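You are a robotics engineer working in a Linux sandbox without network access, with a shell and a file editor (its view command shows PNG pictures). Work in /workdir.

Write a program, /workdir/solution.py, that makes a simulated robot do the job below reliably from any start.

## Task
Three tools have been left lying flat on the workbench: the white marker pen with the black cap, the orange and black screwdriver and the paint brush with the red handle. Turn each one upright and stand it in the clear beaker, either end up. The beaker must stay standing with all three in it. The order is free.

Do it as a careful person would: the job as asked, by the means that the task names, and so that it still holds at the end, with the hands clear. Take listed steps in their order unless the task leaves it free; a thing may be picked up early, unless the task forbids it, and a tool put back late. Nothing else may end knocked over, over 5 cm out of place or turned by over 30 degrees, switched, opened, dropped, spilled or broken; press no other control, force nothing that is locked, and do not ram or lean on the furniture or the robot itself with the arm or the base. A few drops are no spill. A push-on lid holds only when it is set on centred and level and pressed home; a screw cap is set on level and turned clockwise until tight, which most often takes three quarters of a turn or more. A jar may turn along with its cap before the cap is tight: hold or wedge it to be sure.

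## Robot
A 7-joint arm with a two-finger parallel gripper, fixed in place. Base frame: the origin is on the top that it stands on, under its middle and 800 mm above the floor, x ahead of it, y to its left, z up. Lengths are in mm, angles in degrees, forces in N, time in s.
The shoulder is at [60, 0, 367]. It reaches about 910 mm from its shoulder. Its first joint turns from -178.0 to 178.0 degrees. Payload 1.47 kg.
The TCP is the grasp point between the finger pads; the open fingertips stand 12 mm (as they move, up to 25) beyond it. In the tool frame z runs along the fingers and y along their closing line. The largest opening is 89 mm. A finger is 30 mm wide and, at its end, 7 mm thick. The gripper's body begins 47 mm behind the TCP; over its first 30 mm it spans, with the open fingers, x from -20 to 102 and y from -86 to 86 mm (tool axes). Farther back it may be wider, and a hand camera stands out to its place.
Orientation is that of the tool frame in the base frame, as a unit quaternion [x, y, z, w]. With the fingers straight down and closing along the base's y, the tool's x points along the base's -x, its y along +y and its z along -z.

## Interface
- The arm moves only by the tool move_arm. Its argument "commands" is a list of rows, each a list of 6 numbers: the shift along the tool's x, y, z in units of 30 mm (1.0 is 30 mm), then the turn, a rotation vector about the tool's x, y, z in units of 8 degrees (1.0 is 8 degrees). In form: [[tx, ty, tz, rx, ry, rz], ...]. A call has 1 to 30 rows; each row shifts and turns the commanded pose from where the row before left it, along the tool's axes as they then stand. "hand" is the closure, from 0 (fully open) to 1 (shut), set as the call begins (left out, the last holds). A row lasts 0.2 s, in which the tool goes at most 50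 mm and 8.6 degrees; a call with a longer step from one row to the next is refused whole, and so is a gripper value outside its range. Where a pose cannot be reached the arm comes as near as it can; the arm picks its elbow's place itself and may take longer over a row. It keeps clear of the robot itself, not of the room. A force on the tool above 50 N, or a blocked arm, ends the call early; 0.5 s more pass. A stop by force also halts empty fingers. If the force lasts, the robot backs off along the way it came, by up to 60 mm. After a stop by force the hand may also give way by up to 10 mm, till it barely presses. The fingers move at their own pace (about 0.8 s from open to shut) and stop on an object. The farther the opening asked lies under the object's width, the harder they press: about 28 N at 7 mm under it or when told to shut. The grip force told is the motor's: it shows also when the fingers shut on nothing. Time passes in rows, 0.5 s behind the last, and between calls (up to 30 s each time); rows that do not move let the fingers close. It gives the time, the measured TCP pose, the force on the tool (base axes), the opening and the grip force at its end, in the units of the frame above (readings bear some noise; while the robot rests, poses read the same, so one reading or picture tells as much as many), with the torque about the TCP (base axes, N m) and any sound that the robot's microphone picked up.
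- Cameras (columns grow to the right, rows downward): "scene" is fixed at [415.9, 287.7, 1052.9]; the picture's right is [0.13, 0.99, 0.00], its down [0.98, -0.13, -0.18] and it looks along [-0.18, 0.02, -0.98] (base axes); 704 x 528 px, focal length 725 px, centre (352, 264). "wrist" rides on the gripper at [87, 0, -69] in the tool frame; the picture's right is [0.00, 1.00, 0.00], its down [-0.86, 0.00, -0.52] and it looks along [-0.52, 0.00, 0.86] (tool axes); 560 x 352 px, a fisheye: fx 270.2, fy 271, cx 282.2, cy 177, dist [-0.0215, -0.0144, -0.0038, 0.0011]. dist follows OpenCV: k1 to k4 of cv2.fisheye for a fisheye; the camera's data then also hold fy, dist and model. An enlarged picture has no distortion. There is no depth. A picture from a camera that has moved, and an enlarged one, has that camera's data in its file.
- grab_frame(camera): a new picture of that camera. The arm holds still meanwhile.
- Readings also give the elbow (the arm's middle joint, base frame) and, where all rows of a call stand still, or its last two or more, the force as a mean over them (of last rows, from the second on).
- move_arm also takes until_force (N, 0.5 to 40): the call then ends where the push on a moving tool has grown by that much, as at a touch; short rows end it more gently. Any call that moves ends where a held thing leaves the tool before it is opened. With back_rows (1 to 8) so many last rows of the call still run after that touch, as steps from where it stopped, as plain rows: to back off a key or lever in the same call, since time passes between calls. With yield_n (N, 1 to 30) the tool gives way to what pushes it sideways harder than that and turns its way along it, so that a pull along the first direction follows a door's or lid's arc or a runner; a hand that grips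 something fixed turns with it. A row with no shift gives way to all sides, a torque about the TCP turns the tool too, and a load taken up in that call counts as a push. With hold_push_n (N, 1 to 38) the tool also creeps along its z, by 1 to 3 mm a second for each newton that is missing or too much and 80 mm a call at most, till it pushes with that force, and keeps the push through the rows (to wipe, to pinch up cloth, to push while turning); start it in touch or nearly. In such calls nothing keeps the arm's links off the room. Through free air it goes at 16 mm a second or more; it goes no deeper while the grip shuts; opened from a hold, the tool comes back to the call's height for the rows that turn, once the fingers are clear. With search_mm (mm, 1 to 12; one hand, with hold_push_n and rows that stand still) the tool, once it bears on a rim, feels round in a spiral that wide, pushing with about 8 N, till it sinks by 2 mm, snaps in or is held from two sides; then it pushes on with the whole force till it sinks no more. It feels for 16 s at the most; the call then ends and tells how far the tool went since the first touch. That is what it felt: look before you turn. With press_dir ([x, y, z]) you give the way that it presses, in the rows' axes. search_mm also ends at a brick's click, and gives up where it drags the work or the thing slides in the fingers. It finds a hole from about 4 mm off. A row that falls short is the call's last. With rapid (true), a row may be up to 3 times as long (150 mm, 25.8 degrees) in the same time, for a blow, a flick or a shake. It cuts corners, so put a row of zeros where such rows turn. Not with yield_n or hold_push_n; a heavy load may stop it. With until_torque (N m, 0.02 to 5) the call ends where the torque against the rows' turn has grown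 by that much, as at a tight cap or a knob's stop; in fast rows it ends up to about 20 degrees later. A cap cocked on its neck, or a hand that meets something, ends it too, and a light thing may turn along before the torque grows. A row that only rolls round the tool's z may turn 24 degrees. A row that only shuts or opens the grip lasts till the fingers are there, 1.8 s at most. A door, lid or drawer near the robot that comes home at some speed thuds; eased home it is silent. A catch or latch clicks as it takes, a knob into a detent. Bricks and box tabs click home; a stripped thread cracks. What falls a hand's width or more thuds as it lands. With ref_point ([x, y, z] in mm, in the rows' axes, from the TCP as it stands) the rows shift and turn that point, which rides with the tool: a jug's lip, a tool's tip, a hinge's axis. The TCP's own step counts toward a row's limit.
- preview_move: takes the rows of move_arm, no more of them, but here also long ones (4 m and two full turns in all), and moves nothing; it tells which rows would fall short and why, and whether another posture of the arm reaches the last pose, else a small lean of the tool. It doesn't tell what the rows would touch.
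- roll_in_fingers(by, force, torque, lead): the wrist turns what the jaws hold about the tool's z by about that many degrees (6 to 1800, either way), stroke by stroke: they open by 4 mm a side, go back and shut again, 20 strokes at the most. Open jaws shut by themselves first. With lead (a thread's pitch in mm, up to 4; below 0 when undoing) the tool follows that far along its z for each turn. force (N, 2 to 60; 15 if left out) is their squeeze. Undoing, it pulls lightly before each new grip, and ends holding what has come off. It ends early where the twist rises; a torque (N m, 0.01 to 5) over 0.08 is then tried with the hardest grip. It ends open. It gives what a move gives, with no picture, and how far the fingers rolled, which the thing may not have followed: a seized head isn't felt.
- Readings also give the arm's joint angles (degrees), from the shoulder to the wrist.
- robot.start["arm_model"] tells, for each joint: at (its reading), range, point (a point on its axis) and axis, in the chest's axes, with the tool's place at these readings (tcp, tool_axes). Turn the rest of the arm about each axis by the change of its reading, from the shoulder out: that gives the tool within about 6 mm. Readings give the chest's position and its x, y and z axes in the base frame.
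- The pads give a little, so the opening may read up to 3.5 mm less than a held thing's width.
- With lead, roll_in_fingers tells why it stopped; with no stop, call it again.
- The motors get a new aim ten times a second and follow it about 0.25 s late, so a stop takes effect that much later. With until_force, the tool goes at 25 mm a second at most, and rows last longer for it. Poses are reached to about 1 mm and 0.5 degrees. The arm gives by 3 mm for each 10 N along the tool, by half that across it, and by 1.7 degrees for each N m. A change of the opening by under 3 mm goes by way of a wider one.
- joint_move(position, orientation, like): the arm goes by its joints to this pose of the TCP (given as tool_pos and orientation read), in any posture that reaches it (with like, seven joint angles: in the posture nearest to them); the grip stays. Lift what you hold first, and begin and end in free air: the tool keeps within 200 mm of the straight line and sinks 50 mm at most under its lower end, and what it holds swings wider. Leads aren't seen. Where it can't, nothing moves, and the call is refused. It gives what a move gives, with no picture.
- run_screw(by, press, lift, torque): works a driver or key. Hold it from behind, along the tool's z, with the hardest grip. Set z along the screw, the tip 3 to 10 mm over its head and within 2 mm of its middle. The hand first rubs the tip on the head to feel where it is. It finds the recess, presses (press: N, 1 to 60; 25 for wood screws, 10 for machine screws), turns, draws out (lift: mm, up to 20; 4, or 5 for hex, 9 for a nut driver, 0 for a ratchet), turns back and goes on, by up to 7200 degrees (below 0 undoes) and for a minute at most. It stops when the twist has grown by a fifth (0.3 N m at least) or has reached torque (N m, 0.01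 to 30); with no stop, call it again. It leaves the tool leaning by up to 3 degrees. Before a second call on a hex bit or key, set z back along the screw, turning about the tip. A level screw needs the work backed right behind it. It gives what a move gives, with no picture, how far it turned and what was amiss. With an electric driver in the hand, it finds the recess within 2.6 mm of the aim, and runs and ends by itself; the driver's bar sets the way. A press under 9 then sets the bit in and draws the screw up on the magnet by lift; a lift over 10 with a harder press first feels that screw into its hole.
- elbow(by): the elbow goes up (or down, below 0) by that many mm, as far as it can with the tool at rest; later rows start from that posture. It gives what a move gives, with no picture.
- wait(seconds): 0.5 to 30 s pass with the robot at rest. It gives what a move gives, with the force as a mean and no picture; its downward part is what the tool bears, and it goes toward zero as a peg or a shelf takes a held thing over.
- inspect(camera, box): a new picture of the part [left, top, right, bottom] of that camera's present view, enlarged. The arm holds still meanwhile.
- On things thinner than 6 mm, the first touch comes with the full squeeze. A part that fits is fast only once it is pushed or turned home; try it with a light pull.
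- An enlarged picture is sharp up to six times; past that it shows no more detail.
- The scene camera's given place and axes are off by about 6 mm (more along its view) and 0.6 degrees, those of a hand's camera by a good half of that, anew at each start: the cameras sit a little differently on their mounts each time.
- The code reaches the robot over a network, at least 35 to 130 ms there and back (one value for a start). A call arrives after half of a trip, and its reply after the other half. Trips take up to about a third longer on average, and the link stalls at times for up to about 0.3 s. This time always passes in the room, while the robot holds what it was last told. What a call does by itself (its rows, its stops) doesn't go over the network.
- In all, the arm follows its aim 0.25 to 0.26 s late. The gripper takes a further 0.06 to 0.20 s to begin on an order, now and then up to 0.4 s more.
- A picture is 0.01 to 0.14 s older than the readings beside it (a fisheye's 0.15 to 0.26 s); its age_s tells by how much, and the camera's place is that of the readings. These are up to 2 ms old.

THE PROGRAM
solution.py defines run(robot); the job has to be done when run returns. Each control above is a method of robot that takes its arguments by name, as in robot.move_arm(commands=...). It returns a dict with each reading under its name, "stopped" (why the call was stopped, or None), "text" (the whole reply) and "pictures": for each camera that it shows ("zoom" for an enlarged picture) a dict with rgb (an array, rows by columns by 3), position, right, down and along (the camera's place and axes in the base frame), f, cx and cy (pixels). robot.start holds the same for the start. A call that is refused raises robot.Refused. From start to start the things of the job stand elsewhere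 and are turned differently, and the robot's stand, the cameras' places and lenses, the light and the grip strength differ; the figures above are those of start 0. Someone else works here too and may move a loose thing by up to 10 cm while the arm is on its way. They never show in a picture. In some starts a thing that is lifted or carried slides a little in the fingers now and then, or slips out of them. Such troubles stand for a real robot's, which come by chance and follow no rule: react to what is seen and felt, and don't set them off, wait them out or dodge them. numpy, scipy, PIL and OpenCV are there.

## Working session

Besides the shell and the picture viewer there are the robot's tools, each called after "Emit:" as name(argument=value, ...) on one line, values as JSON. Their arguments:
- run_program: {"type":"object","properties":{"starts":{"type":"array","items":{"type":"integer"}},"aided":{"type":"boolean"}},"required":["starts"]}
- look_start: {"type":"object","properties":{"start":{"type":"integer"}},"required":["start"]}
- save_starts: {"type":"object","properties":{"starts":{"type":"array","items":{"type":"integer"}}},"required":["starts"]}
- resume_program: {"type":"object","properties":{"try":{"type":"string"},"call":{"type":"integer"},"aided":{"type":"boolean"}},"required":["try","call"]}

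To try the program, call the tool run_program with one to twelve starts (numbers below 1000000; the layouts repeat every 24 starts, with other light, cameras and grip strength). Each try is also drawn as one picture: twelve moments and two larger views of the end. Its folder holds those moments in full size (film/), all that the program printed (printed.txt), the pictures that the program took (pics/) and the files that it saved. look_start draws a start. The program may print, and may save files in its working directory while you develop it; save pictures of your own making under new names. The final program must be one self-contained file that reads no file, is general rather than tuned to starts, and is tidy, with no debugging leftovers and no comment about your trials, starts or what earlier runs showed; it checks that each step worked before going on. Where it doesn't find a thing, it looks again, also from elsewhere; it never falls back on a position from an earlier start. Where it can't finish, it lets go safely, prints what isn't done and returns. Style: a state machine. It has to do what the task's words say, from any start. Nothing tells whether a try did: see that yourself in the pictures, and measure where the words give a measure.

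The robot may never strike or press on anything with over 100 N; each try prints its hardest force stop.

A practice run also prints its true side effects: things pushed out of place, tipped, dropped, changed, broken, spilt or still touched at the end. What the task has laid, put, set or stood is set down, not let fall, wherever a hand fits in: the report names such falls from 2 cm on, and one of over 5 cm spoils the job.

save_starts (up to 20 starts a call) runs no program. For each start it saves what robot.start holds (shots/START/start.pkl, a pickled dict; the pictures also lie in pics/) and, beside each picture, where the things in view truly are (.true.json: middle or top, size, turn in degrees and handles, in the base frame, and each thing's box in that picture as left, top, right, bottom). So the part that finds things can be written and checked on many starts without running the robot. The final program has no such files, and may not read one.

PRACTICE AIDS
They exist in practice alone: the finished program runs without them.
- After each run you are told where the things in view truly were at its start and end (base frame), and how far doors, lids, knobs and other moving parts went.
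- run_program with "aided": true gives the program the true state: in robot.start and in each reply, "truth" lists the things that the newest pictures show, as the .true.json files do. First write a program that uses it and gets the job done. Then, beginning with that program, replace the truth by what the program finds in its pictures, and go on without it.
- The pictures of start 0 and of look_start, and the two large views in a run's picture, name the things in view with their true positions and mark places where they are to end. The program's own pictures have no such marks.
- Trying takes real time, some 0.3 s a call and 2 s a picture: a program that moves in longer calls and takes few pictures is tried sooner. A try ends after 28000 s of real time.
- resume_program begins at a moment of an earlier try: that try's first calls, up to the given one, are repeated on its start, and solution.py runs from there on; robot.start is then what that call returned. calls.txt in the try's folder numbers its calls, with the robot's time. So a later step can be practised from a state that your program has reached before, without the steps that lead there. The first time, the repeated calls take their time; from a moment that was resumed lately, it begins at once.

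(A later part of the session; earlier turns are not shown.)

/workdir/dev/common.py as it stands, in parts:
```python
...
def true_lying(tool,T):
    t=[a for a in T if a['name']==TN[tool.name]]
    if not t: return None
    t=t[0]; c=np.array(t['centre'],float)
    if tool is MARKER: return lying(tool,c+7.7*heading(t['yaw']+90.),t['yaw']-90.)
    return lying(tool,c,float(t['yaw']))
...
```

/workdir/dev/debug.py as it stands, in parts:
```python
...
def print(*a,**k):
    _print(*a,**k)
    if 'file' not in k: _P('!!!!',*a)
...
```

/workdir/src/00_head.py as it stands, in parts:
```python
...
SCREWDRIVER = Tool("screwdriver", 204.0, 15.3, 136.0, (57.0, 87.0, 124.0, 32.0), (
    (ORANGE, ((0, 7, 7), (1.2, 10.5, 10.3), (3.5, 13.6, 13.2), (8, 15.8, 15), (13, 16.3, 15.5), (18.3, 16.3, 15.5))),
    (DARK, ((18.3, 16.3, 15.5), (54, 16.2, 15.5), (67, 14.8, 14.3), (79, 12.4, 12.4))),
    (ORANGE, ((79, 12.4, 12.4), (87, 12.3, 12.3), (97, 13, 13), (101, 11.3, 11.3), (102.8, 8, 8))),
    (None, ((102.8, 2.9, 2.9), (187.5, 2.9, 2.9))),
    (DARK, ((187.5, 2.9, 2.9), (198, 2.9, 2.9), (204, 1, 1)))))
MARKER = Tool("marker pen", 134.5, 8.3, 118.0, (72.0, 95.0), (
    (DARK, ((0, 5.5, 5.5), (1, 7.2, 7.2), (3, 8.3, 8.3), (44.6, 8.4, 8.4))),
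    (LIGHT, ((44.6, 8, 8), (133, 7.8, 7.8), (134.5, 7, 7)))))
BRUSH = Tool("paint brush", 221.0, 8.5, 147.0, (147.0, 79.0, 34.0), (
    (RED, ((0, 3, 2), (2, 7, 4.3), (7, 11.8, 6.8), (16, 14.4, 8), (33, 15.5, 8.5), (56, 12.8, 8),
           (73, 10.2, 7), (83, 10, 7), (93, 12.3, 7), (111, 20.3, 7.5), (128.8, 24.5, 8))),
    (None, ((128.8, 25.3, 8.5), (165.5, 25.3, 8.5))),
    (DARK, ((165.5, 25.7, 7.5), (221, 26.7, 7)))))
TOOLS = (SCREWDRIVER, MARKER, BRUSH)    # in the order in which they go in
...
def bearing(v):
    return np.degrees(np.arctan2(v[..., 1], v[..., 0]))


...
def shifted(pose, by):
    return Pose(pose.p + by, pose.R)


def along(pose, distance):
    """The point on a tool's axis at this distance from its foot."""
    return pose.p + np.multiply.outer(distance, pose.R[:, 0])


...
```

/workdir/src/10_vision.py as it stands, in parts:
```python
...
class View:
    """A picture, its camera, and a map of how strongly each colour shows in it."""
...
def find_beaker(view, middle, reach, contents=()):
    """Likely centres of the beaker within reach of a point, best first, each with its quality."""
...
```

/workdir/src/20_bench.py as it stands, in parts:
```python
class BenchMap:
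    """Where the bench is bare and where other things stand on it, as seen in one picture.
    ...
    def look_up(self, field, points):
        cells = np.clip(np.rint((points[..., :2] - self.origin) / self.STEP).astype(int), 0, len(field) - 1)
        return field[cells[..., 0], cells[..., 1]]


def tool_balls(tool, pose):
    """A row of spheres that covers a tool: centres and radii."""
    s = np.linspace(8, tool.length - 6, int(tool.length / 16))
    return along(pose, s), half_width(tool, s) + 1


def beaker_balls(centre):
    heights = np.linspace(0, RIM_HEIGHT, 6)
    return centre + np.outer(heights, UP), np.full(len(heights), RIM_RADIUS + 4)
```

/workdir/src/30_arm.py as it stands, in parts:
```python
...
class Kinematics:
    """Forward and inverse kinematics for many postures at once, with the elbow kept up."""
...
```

View /workdir/dev/m1.png

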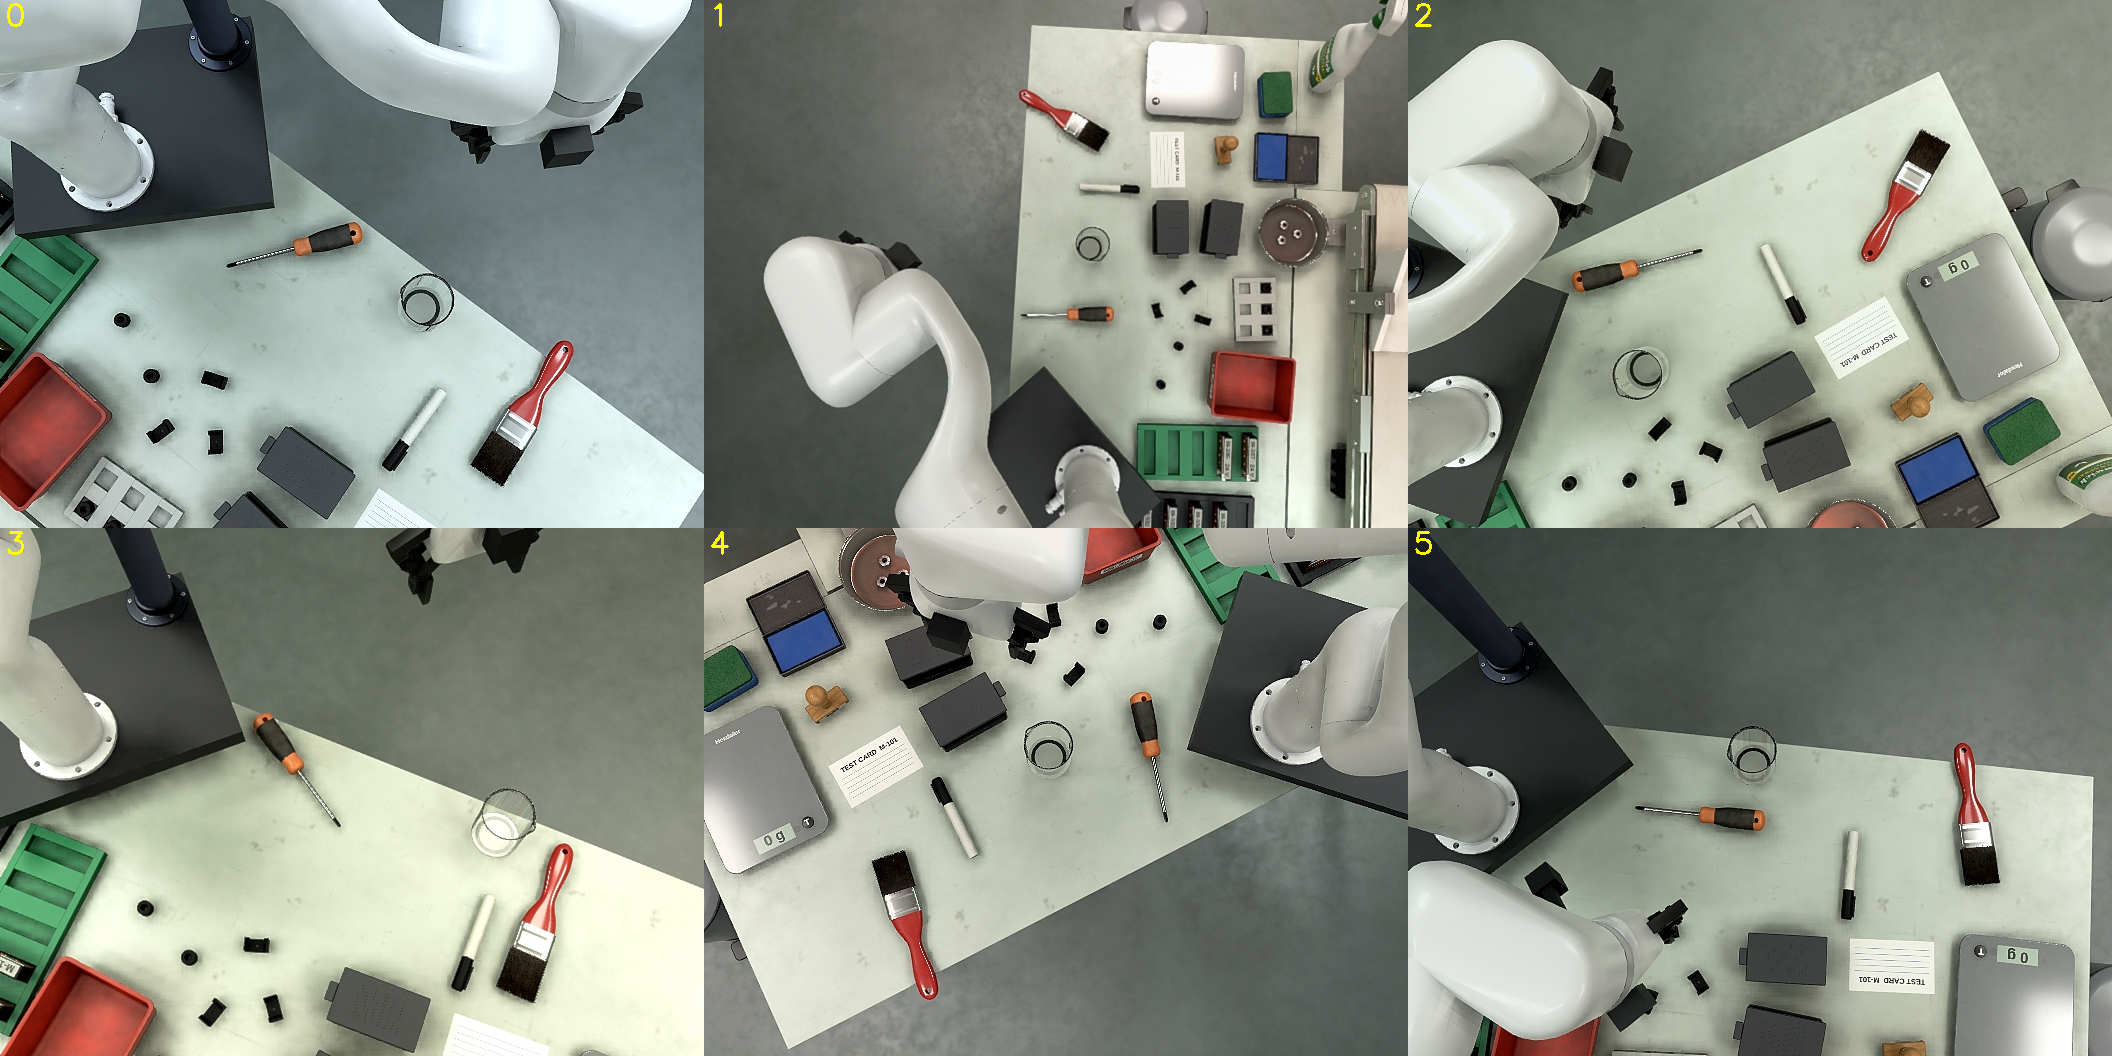

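```bash
cd /workdir && cat dev/t_map.py; ls shots/0 shots/0/pics; python - <<'E'
import json
print(json.dumps(json.load(open('/workdir/shots/11/pics/000_scene.true.json')))[:2500])
E
cut -c1-200 runs/009_start11/trace.txt | sed -n 28,150p
```

```text
exec(open('/workdir/dev/common.py').read())
ims=[]
for i in sys.argv[1:]:
    s=pickle.load(open(f'shots/{i}/start.pkl','rb')); T=json.load(open(f'shots/{i}/pics/000_scene.true.json'))['things']
    v=View(s['pictures']['scene']); im=bgr(v)
    b=np.array([a for a in T if a['name']=='lab beaker'][0]['centre'],float)*[1,1,0]
    b2=find_beaker(v,b,60)[0][0]
    known=[beaker_balls(b2)]+[tool_balls(t,shifted(true_lying(t,T),b2-b)) for t in (SCREWDRIVER,MARKER,BRUSH)]
    t0=time.time(); M=BenchMap(v,known); print(time.time()-t0)
    o=v.sample(v.project(M.grid),im).copy(); o[~v.shows(v.project(M.grid))]=0
    o[M.bare]=o[M.bare]*.6+np.array([0,100,0]); o[M.clutter]=o[M.clutter]*.6+np.array([0,0,100])
    c=((v.aim()[:2]-M.origin)/3).astype(int)
    ims.append(np.pad(o,((200,200),(200,200),(0,0)))[c[0]+20:c[0]+380,c[1]+20:c[1]+380])
sheet(ims[:12],4,'dev/t.png',1.4)
shots/0:
pics
start.pkl

shots/0/pics:
000_scene.json
000_scene.png
000_scene.true.json
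000_wrist.json
000_wrist.png
000_wrist.true.json
{"time_s": 0.0, "things": [{"name": "marker pen", "centre": [423.0, 340.0, 8.0], "size": [17.0, 17.0, 118.0], "yaw": -135.0, "tilt": 90, "foot_top_z": [-2.0, 18.0], "box": [240, 285, 292, 329]}, {"name": "lab beaker", "centre": [280.0, 404.0, 48.0], "size": [75.0, 71.0, 95.0], "yaw": 90.0, "tilt": 0, "foot_top_z": [0.0, 95.0], "box": [332, 309, 382, 362]}, {"name": "cross screwdriver", "centre": [213.0, 274.0, 15.0], "size": [204.0, 34.0, 31.0], "yaw": -70.0, "tilt": 0, "foot_top_z": [0.0, 31.0], "handles": [[194.0, 327.0, 15.0]], "box": [360, 184, 427, 305]}, {"name": "grease brush", "centre": [481.0, 496.0, 8.0], "size": [220.0, 51.0, 17.0], "yaw": -35.0, "tilt": 0, "foot_top_z": [0.0, 17.0], "handles": [[429.0, 533.0, 8.0]], "box": [161, 358, 299, 449]}, {"name": "housing lid", "centre": [459.0, 176.0, 56.0], "size": [125.0, 68.0, 7.0], "yaw": -132.0, "tilt": 0, "foot_top_z": [52.0, 59.0], "box": [175, 153, 257, 241]}, {"name": "housing lid", "centre": [540.0, 103.0, 56.0], "size": [125.0, 68.0, 7.0], "yaw": -140.0, "tilt": 0, "foot_top_z": [52.0, 59.0], "box": [113, 117, 199, 197]}, {"name": "module housing", "centre": [463.0, 180.0, 26.0], "size": [112.0, 66.0, 52.0], "yaw": -132.0, "tilt": 0, "foot_top_z": [0.0, 52.0], "box": [213, 181, 260, 242]}, {"name": "module housing", "centre": [544.0, 106.0, 26.0], "size": [112.0, 66.0, 52.0], "yaw": -140.0, "tilt": 0, "foot_top_z": [0.0, 52.0], "box": [148, 143, 204, 200]}, {"name": "clip jaw", "centre": [396.0, 58.0, 13.0], "moves": "turns", "axis": [-0.09, -1.0, 0.0], "pivot": [396.0, 58.0, 5.0], "now": -0.0, "shut_open": [0.0, 20.0], "box": [253, 111, 258, 125]}, {"name": "mounting clip", "centre": [410.0, 57.0, 10.0], "size": [32.0, 18.0, 20.0], "yaw": 175.0, "tilt": 0,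 "foot_top_z": [0.0, 20.0], "box": [236, 112, 258, 126]}, {"name": "marker cap", "centre": [462.0, 304.0, 8.0], "size": [17.0, 20.0, 44.0], "yaw": -135.0, "tilt": 90, "foot_top_z": [-2.0, 18.0], "box": [217, 268, 246, 293]}, {"name": "mounting clip", "centre": [325.0, 64.0, 10.0], "size": [32.0, 18.0, 20.0], "yaw": -115.0, "tilt": 0, "foot_top_z": [0.0, 20.0], "box": [293, 109, 311, 130]}, {"name": "clip jaw", "centre": [319.0, 51.0, 13.0], "moves": "turns", "axis": [0.91, -0.42, 0.0], "pivot": [319.0, 51.0, 5.0], "now": -0.0, "shut_open": [0.0, 20.0], "box": [298, 104, 311, 112]}, {"name": "mounting clip", "centre": [385.0, -18.0, 10.0], "size": [32.0, 18.0, 20.0], "yaw": -60.0, "tilt": 0, "foot_top_z": [0.0, 20.0], "box": [248, 62, 269, 
      beaker [278.8 407.4] q 0.51/6 last 0.50 err [-1.2  1.4]
   62 #39 == insert screwdriver 
      held q 0.90 grip 142 foot moved [ 0.3 -0.2  1.3] turn [-0.   0.6  0.1] err [-0.8  1.2  0.8] tilt 88.7 (true 91)
      beaker [280.7 406.1] q 0.76/6 last 0.76 err [0.7 0.1]
   71 #43 == release screwdriver 
      [stop] #45 move_arm stopped in row 7: the force on the tool changed by as much a F [0.0, 0.1, 0.1] z 145.7 w 5.9
   79 #48 == check screwdriver 
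      beaker [279.7 406.6] q 0.65/6 last 0.65 err [-0.3  0.6]
      beaker [279.4 406.7] q 0.54/6 last 0.54 err [-0.6  0.7]
      standing screwdriver q 0.74 foot [-5.1  2.4  4.1] mouth [-14.4   7.9] was [-5.1  3.1] [-12.7   7.4] err [-1.3  1.4  1.4] tilt 83.1 (true 85)
   86 #54 == survey screwdriver 
      beaker [279.9 406.6] q 0.52/6 last 0.51 err [-0.1  0.6]
      lying marker pen (array([476.7, 285.1]), 135) q 0.63/1 last 0.63 err [ 0.4 -1.3  0.3] tilt 0.0 (true 0)
      lying paint brush (array([390. , 561.2]), -36) q 0.98/1 last 0.98 err [ 1.4 -1.6  0.5] tilt 0.0 (true 0)
   90 #56 == choose screwdriver 
   90 #56 == approach marker pen ((118.0, 25, 5, False), '')
      lying marker pen (array([477.3, 287.2]), 135) q 0.83/1 last 0.83 err [0.9 0.5 0.3] tilt 0.0 (true 0)
      lying marker pen (array([477.6, 286.9]), 135) q 0.85/1 last 0.85 err [1.3 0.4 0.3] tilt 0.0 (true 0)
  101 #63 == grip marker pen 
      held q 0.81 grip 119 foot moved [-0.2  0.4  0.8] turn [ 0.   0.4 -0.3] err [ 0.4 -0.2 -0.2] tilt -0.4 (true 0)
  106 #69 == carry marker pen 
      held q 0.84 grip 119 foot moved [ 0.5 -0.2  0.7] turn [ 0.   0.3 -0.4] err [1.4 1.  0. ] tilt 89.5 (true 90)
      beaker [281.1 403.6] q 0.41/6 last 0.39 err [ 1.1 -2.4]
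      standing screwdriver q 0.97 foot [-10.3  10.3   4.5] mouth [-14.8   8.7] was [-5.1  2.4] [-14.4   7.9] err [ 0.6 -1.9  2.4] tilt 86.9 (true 85)
  112 #72 == aim marker pen (np.float64(337.5), array([ 12.7, -10.3,  11.8,  -9.3]), array([18.2, 11.3,  7.4, 20.1]), 'room', np.float64(6.2))
      held q 0.82 grip 119 foot moved [-0.1  0.  -0.3] turn [-0.   0.3 -0.2] err [-0.2  1.8  0.5] tilt 88.8 (true 90)
      beaker [276.3 408.7] q 0.35/6 last 0.35 err [-3.7  2.7]
  116 #75 == withdraw marker pen 
  118 #77 == carry marker pen 
      held q 0.81 grip 119 foot moved [ 0.1 -0.  -0. ] turn [-0.   0.2  0.1] err [-0.5  1.6  0.1] tilt 89.5 (true 89)
      beaker [276.4 402.9] q 0.44/6 last 0.44 err [-3.6 -3.1]
      standing screwdriver q 0.91 foot [-8.1 11.4  4.2] mouth [-10.5  10.9] was [-10.3  10.3] [-14.8   8.7] err [ 0.6 -0.4  2.1] tilt 88.5 (true 85)
  120 #80 == aim marker pen (np.float64(330.0), array([ 11. , -12.5,  10.4, -12.1]), array([20.9,  4.7, 13.6, 16.6]), 'room', np.float64(5.9))
      held q 0.83 grip 118 foot moved [-0.2  0.1 -0.5] turn [0.  0.1 0.2] err [-1.1  1.8  0.5] tilt 89.5 (true 89)
      beaker [276.8 409. ] q 0.36/6 last 0.35 err [-3.2  3. ]
  124 #83 == withdraw marker pen 
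  126 #85 == carry marker pen 
      held q 0.82 grip 119 foot moved [-0.2 -0.2  0.4] turn [ 0.   0.  -0.1] err [ 0.   1.6 -0.3] tilt 89.5 (true 89)
      beaker [280.9 403.6] q 0.44/6 last 0.39 err [ 0.9 -2.4]
      standing screwdriver q 0.97 foot [-9.9  9.8  4.5] mouth [-14.6   8.9] was [-8.1 11.4] [-10.5  10.9] err [ 0.6 -1.7  2.4] tilt 87.0 (true 85)
  129 #88 == aim marker pen (np.float64(337.5), array([ 13.3, -10.1,  12.3,  -8.5]), array([18.3, 11.1,  7.6, 20. ]), 'room', np.float64(5.9))
      held q 0.83 grip 119 foot moved [ 0.   0.1 -0.7] turn [-0.   0.1  0.3] err [-1.1  1.3 -0.5] tilt 89.4 (true 89)
      beaker [276.3 408.6] q 0.37/6 last 0.34 err [-3.7  2.6]
  133 #91 == withdraw marker pen 
  136 #93 == put_back marker pen 
  136 #93 == lay_down marker pen 
  146 #97 == let_go marker pen 
  150 #100 == survey marker pen 
      beaker [279.9 406.6] q 0.50/6 last 0.50 err [-0.1  0.6]
      lying marker pen (array([476.9, 284.7]), 135) q 0.66/1 last 0.66 err [-0.3 -1.6  0.3] tilt 0.0 (true 0)
      lying paint brush (array([390. , 561.2]), -36) q 0.97/1 last 0.97 err [ 1.4 -1.6  0.5] tilt 0.0 (true 0)
  154 #102 == choose marker pen 
  154 #102 == approach marker pen ((72.0, 0, 7, False), 'RELAY')
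      lying marker pen (array([477.2, 286.2]), 134) q 0.84/1 last 0.84 err [0.3 0.1 0.3] tilt 0.0 (true 0)
      lying marker pen (array([478.1, 286.5]), 135) q 0.76/1 last 0.76 err [ 0.5 -0.2  0.3] tilt 0.0 (true 0)
  166 #109 == grip marker pen 
  172 #115 == lay_down marker pen 
      [stop] #119 move_arm stopped in row 5: the force on the tool changed by as much a F [0.0, 0.0, 0.1] z 29.0 w 17.0
  178 #119 == let_go marker pen 
  182 #122 == survey marker pen 
      beaker [279.9 406.6] q 0.50/6 last 0.50 err [-0.1  0.6]
      lying marker pen (array([478.5, 336.3]), 120) q 0.77/1 last 0.77 err [ 0.2 -1.1 -0.7] tilt 0.0 (true 0)
      lying paint brush (array([390. , 561.2]), -36) q 0.97/1 last 0.97 err [ 1.4 -1.6  0.5] tilt 0.0 (true 0)
  187 #124 == choose marker pen 
  187 #124 == approach marker pen ((118.0, 42, 0, False), '')
      lying marker pen (array([479. , 337.8]), 120) q 0.99/1 last 0.99 err [ 0.6  0.4 -0.7] tilt 0.0 (true 0)
      lying marker pen (array([479.1, 338. ]), 120) q 0.99/1 last 0.99 err [ 0.6  0.6 -0.7] tilt 0.0 (true 0)
  198 #131 == grip marker pen 
      held q 0.92 grip 125 foot moved [ 0.  -0.2 -0.3] turn [ 0.  -0.4  0.4] err [ 0.2 -0.3  0.3] tilt 0.4 (true 0)
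  205 #138 == carry marker pen 
      held q 0.98 grip 125 foot moved [ 2.2 -0.5  2.6] turn [ 0.  -0.6 -0. ] err [3.8 0.7 1.4] tilt 89.5 (true 89)
      beaker [280.  406.8] q 0.62/6 last 0.62 err [0.  0.8]
      standing screwdriver q 0.81 foot [-5.4  2.3  4.3] mouth [-13.4   7.6] was [-9.9  9.8] [-14.6   8.9] err [0.4 1.2 1.7] tilt 83.9 (true 85)
  211 #141 == aim marker pen (np.float64(-15.0), array([ 17.7, -10.8,  13.2,  -9.2]), array([19.1,  9.7,  9. , 19.4]), 'room', np.float64(2.1))
      held q 0.99 grip 123 foot moved [ 1.  -0.4  0.8] turn [ 0.  -1.1 -0.2] err [ 6.  -0.9  2.6] tilt 88.1 (true 86)
      beaker [280.9 406.3] q 0.64/6 last 0.64 err [0.9 0.3]
  216 #145 == insert marker pen 
      held q 0.82 grip 122 foot moved [ 4.2  0.4 14.7] turn [-0.   6.8  0.3] err [11.1 -2.1  7.2] tilt 80.3 (true 85)
      beaker [280.4 406.6] q 0.71/6 last 0.70 err [0.4 0.6]
  225 #149 == release marker pen 
      [stop] #151 move_arm stopped in row 3: the force on the tool changed by as much a F [0.8, -0.4, 1.6] z 129.1 w 16.8
  235 #154 == check marker pen 
      beaker None q 0.32/6 last 0.21 
      beaker [273.  429.7] q 0.45/6 last 0.07 err [-0.9  0.7]
      beaker [274.  429.2] q 0.61/6 last 0.60 err [0.1 0.2]
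      standing marker pen q 0.75 foot [10.5 -8.6  4.1] mouth [11.2 -8.4] was [19.9 11.3] [10.6 20.3] err [0.6 1.1 0.6] tilt 89.6 (true 90)
      standing screwdriver q 0.71 foot [-9.6  4.   2.6] mouth [-9.2  4.8] was [-5.4  2.3] [-13.4   7.6] err [-2.6  3.5  1.6] tilt 89.4 (true 93)
  245 #163 == survey marker pen 
      beaker [273.6 430. ] q 0.57/6 last 0.57 err [-0.3  1. ]
      lying paint brush (array([390.1, 561.2]), -36) q 0.98/1 last 0.98 err [ 1.4 -1.6  0.5] tilt 0.0 (true 0)
  250 #166 == choose marker pen 
  250 #166 == approach paint brush ((147.0, 42, 0, False), '')
      lying paint brush (array([388.8, 562. ]), -35) q 0.99/1 last 0.99 err [0.9 0.2 0.5] tilt 0.0 (true 0)
      lying paint brush (array([388.4, 562.2]), -35) q 0.79/1 last 0.79 err [0.7 0.6 0.5] tilt 0.0 (true 0)
  261 #173 == grip paint brush 
      held q 0.99 grip 152 foot moved [ 0.1  0.2 -0.2] turn [ 0.  -0.1  0.2] err [0.3 0.8 1. ] tilt 0.2 (true 0)
  268 #180 == carry paint brush 
      held q 1.00 grip 152 foot moved [-0.7 -1.  -3.9] turn [ 0.  -0.9 -0.1] err [ 1.3  0.6 -0.5] tilt 89.0 (true 90)
      beaker [273.9 428.8] q 0.54/6 last 0.53 err [ 0.  -0.2]
      standing marker pen q 0.77 foot [17.6 -1.7  3.1] mouth [  7.2 -11.9] was [10.5 -8.6] [11.2 -8.4] err [-1.1 -1.2 -1.4] tilt 80.8 (true 90)
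      standing screwdriver q 0.73 foot [-11.    1.3   3.4] mouth [-10.6   3.1] was [-9.6  4. ] [-9.2  4.8] err [-3.7  1.2  2.3] tilt 88.9 (true 93)
  275 #183 == aim paint brush (np.float64(210.0), array([ 6.2, 17.9, 12.6, 13.2]), array([ 6.2, 17.9, 12.6, 13.2]), 'room', np.float64(-1.6))
      held q 1.00 grip 153 foot moved [-0.3  0.6  1. ] turn [ 0.   0.6 -0.1] err [ 1.8  0.5 -1. ] tilt 84.9 (true 87)
      beaker None q 0.22/6 last 0.00 
  279 #186 == withdraw paint brush 
  281 #188 == carry paint brush 
      held q 1.00 grip 153 foot moved [ 0.4 -2.1  1.2] turn [ 0.  -0.7  0.7] err [ 0.6  0.3 -0.3] tilt 89.1 (true 90)
      beaker [276.6 430. ] q 0.69/6 last 0.69 err [0.8 1.1]
      standing marker pen q 0.80 foot [  7.  -10.8   6.7] mouth [23.4 -2.9] was [17.6 -1.7] [  7.2 -11.9] err [ 1.6 -0.   1.6] tilt 78.1 (true 77)
      standing screwdriver q 0.48 foot [-10.2  -0.3   3.9] mouth [-1.6 17.5] was [-11.    1.3] [-10.6   3.1] err [-2.9  2.9  0.5] tilt 77.6 (true 97)
  292 #192 == aim paint brush (np.float64(-15.0), array([16.4, 12.8, 17. , 13.1]), array([16.4, 12.8, 17. , 13.1]), 'room', np.float64(-5.1))
      held q 1.00 grip 153 foot moved [0.8 0.6 0.7] turn [ 0.   0.  -0.2] err [1.9 0.1 0.4] tilt 89.3 (true 90)
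      beaker [272.8 432.4] q 0.68/6 last 0.66 err [-0.8  0.5]
  299 #198 == insert paint brush 
      [stop] #200 move_arm stopped in row 2: the force on the tool changed by as much a F [0.4, -0.3, 0.4] z 226.0 w 50.8
      [stop] #201 move_arm stopped in row 3: the force on the tool changed by as much a F [-0.1, -0.6, 0.3] z 226.0 w 50.8
      held q 0.99 grip 152 foot moved [-0.   0.  -0.1] turn [ 0.  -0.1  0.1] err [1.6 0.4 0.5] tilt 89.7 (true 89)
      beaker [271.7 440.2] q 0.54/6 last 0.54 err [1.3 0.3]
!!!! The paint brush has not reached the beaker's floor.
  306 #203 == withdraw paint brush 
  309 #205 == carry paint brush 
      held q 1.00 grip 152 foot moved [-1.1  1.1 -2.3] turn [ 0.   0.2 -0.3] err [ 1.4  0.9 -1. ] tilt 89.6 (true 89)
      beaker [270.9 439.6] q 0.56/6 last 0.52 err [ 0.5 -0.3]
```

```bash
cd /workdir && python - <<'E'
exec(open('/workdir/dev/common.py').read())
for i in range(12):
    s=pickle.load(open(f'shots/{i}/start.pkl','rb')); T=json.load(open(f'shots/{i}/pics/000_scene.true.json'))['things']
    v=View(s['pictures']['scene'])
    b=np.array([a for a in T if a['name']=='lab beaker'][0]['centre'],float)*[1,1,0]
    b2=find_beaker(v,b,60)[0][0]
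    known=[beaker_balls(b2)]+[tool_balls(t,shifted(true_lying(t,T),b2-b)) for t in (SCREWDRIVER,MARKER,BRUSH)]
    M=BenchMap(v,known)
    sh=Kinematics(s).shoulder
    print(i,'room',M.look_up(M.room,b2).round(),'clutter',M.look_up(M.to_clutter,b2).round(),'dist',np.linalg.norm(b2-sh).round(),'bearing',bearing(b2-sh).round(), [M.look_up(M.room,along(shifted(true_lying(t,T),b2-b),t.length/2)).round() for t in TOOLS])
print(sorted(set(a['name'] for a in T)))
E
```

```text
0 room 17.0 clutter 242.0 dist 471.0 bearing 59.0 [np.float64(28.0), np.float64(90.0), np.float64(70.0)]
1 room 110.0 clutter 137.0 dist 466.0 bearing 47.0 [np.float64(28.0), np.float64(77.0), np.float64(30.0)]
2 room 72.0 clutter 82.0 dist 257.0 bearing 35.0 [np.float64(19.0), np.float64(80.0), np.float64(98.0)]
3 room 34.0 clutter 253.0 dist 585.0 bearing 59.0 [np.float64(17.0), np.float64(93.0), np.float64(115.0)]
4 room 66.0 clutter 89.0 dist 354.0 bearing -65.0 [np.float64(27.0), np.float64(82.0), np.float64(61.0)]
5 room 28.0 clutter 196.0 dist 411.0 bearing 65.0 [np.float64(36.0), np.float64(19.0), np.float64(68.0)]
6 room 27.0 clutter 162.0 dist 529.0 bearing 56.0 [np.float64(23.0), np.float64(82.0), np.float64(116.0)]
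7 room 77.0 clutter 84.0 dist 446.0 bearing 43.0 [np.float64(79.0), np.float64(86.0), np.float64(72.0)]
8 room 102.0 clutter 129.0 dist 352.0 bearing -6.0 [np.float64(17.0), np.float64(83.0), np.float64(32.0)]
9 room 66.0 clutter 111.0 dist 511.0 bearing 53.0 [np.float64(90.0), np.float64(21.0), np.float64(28.0)]
10 room 30.0 clutter 233.0 dist 522.0 bearing 57.0 [np.float64(24.0), np.float64(85.0), np.float64(105.0)]
11 room 4.0 clutter 255.0 dist 466.0 bearing 62.0 [np.float64(24.0), np.float64(87.0), np.float64(103.0)]
['clip jaw', 'cross screwdriver', 'grease brush', 'housing lid', 'lab beaker', 'marker cap', 'marker pen', 'module housing', 'mounting clip', 'test card']
```

```bash
cd /workdir && python dev/t_map.py 0 1 2 3 4 5 6 7 8 9 10 11 >/dev/null
```

```text
(no output)
```

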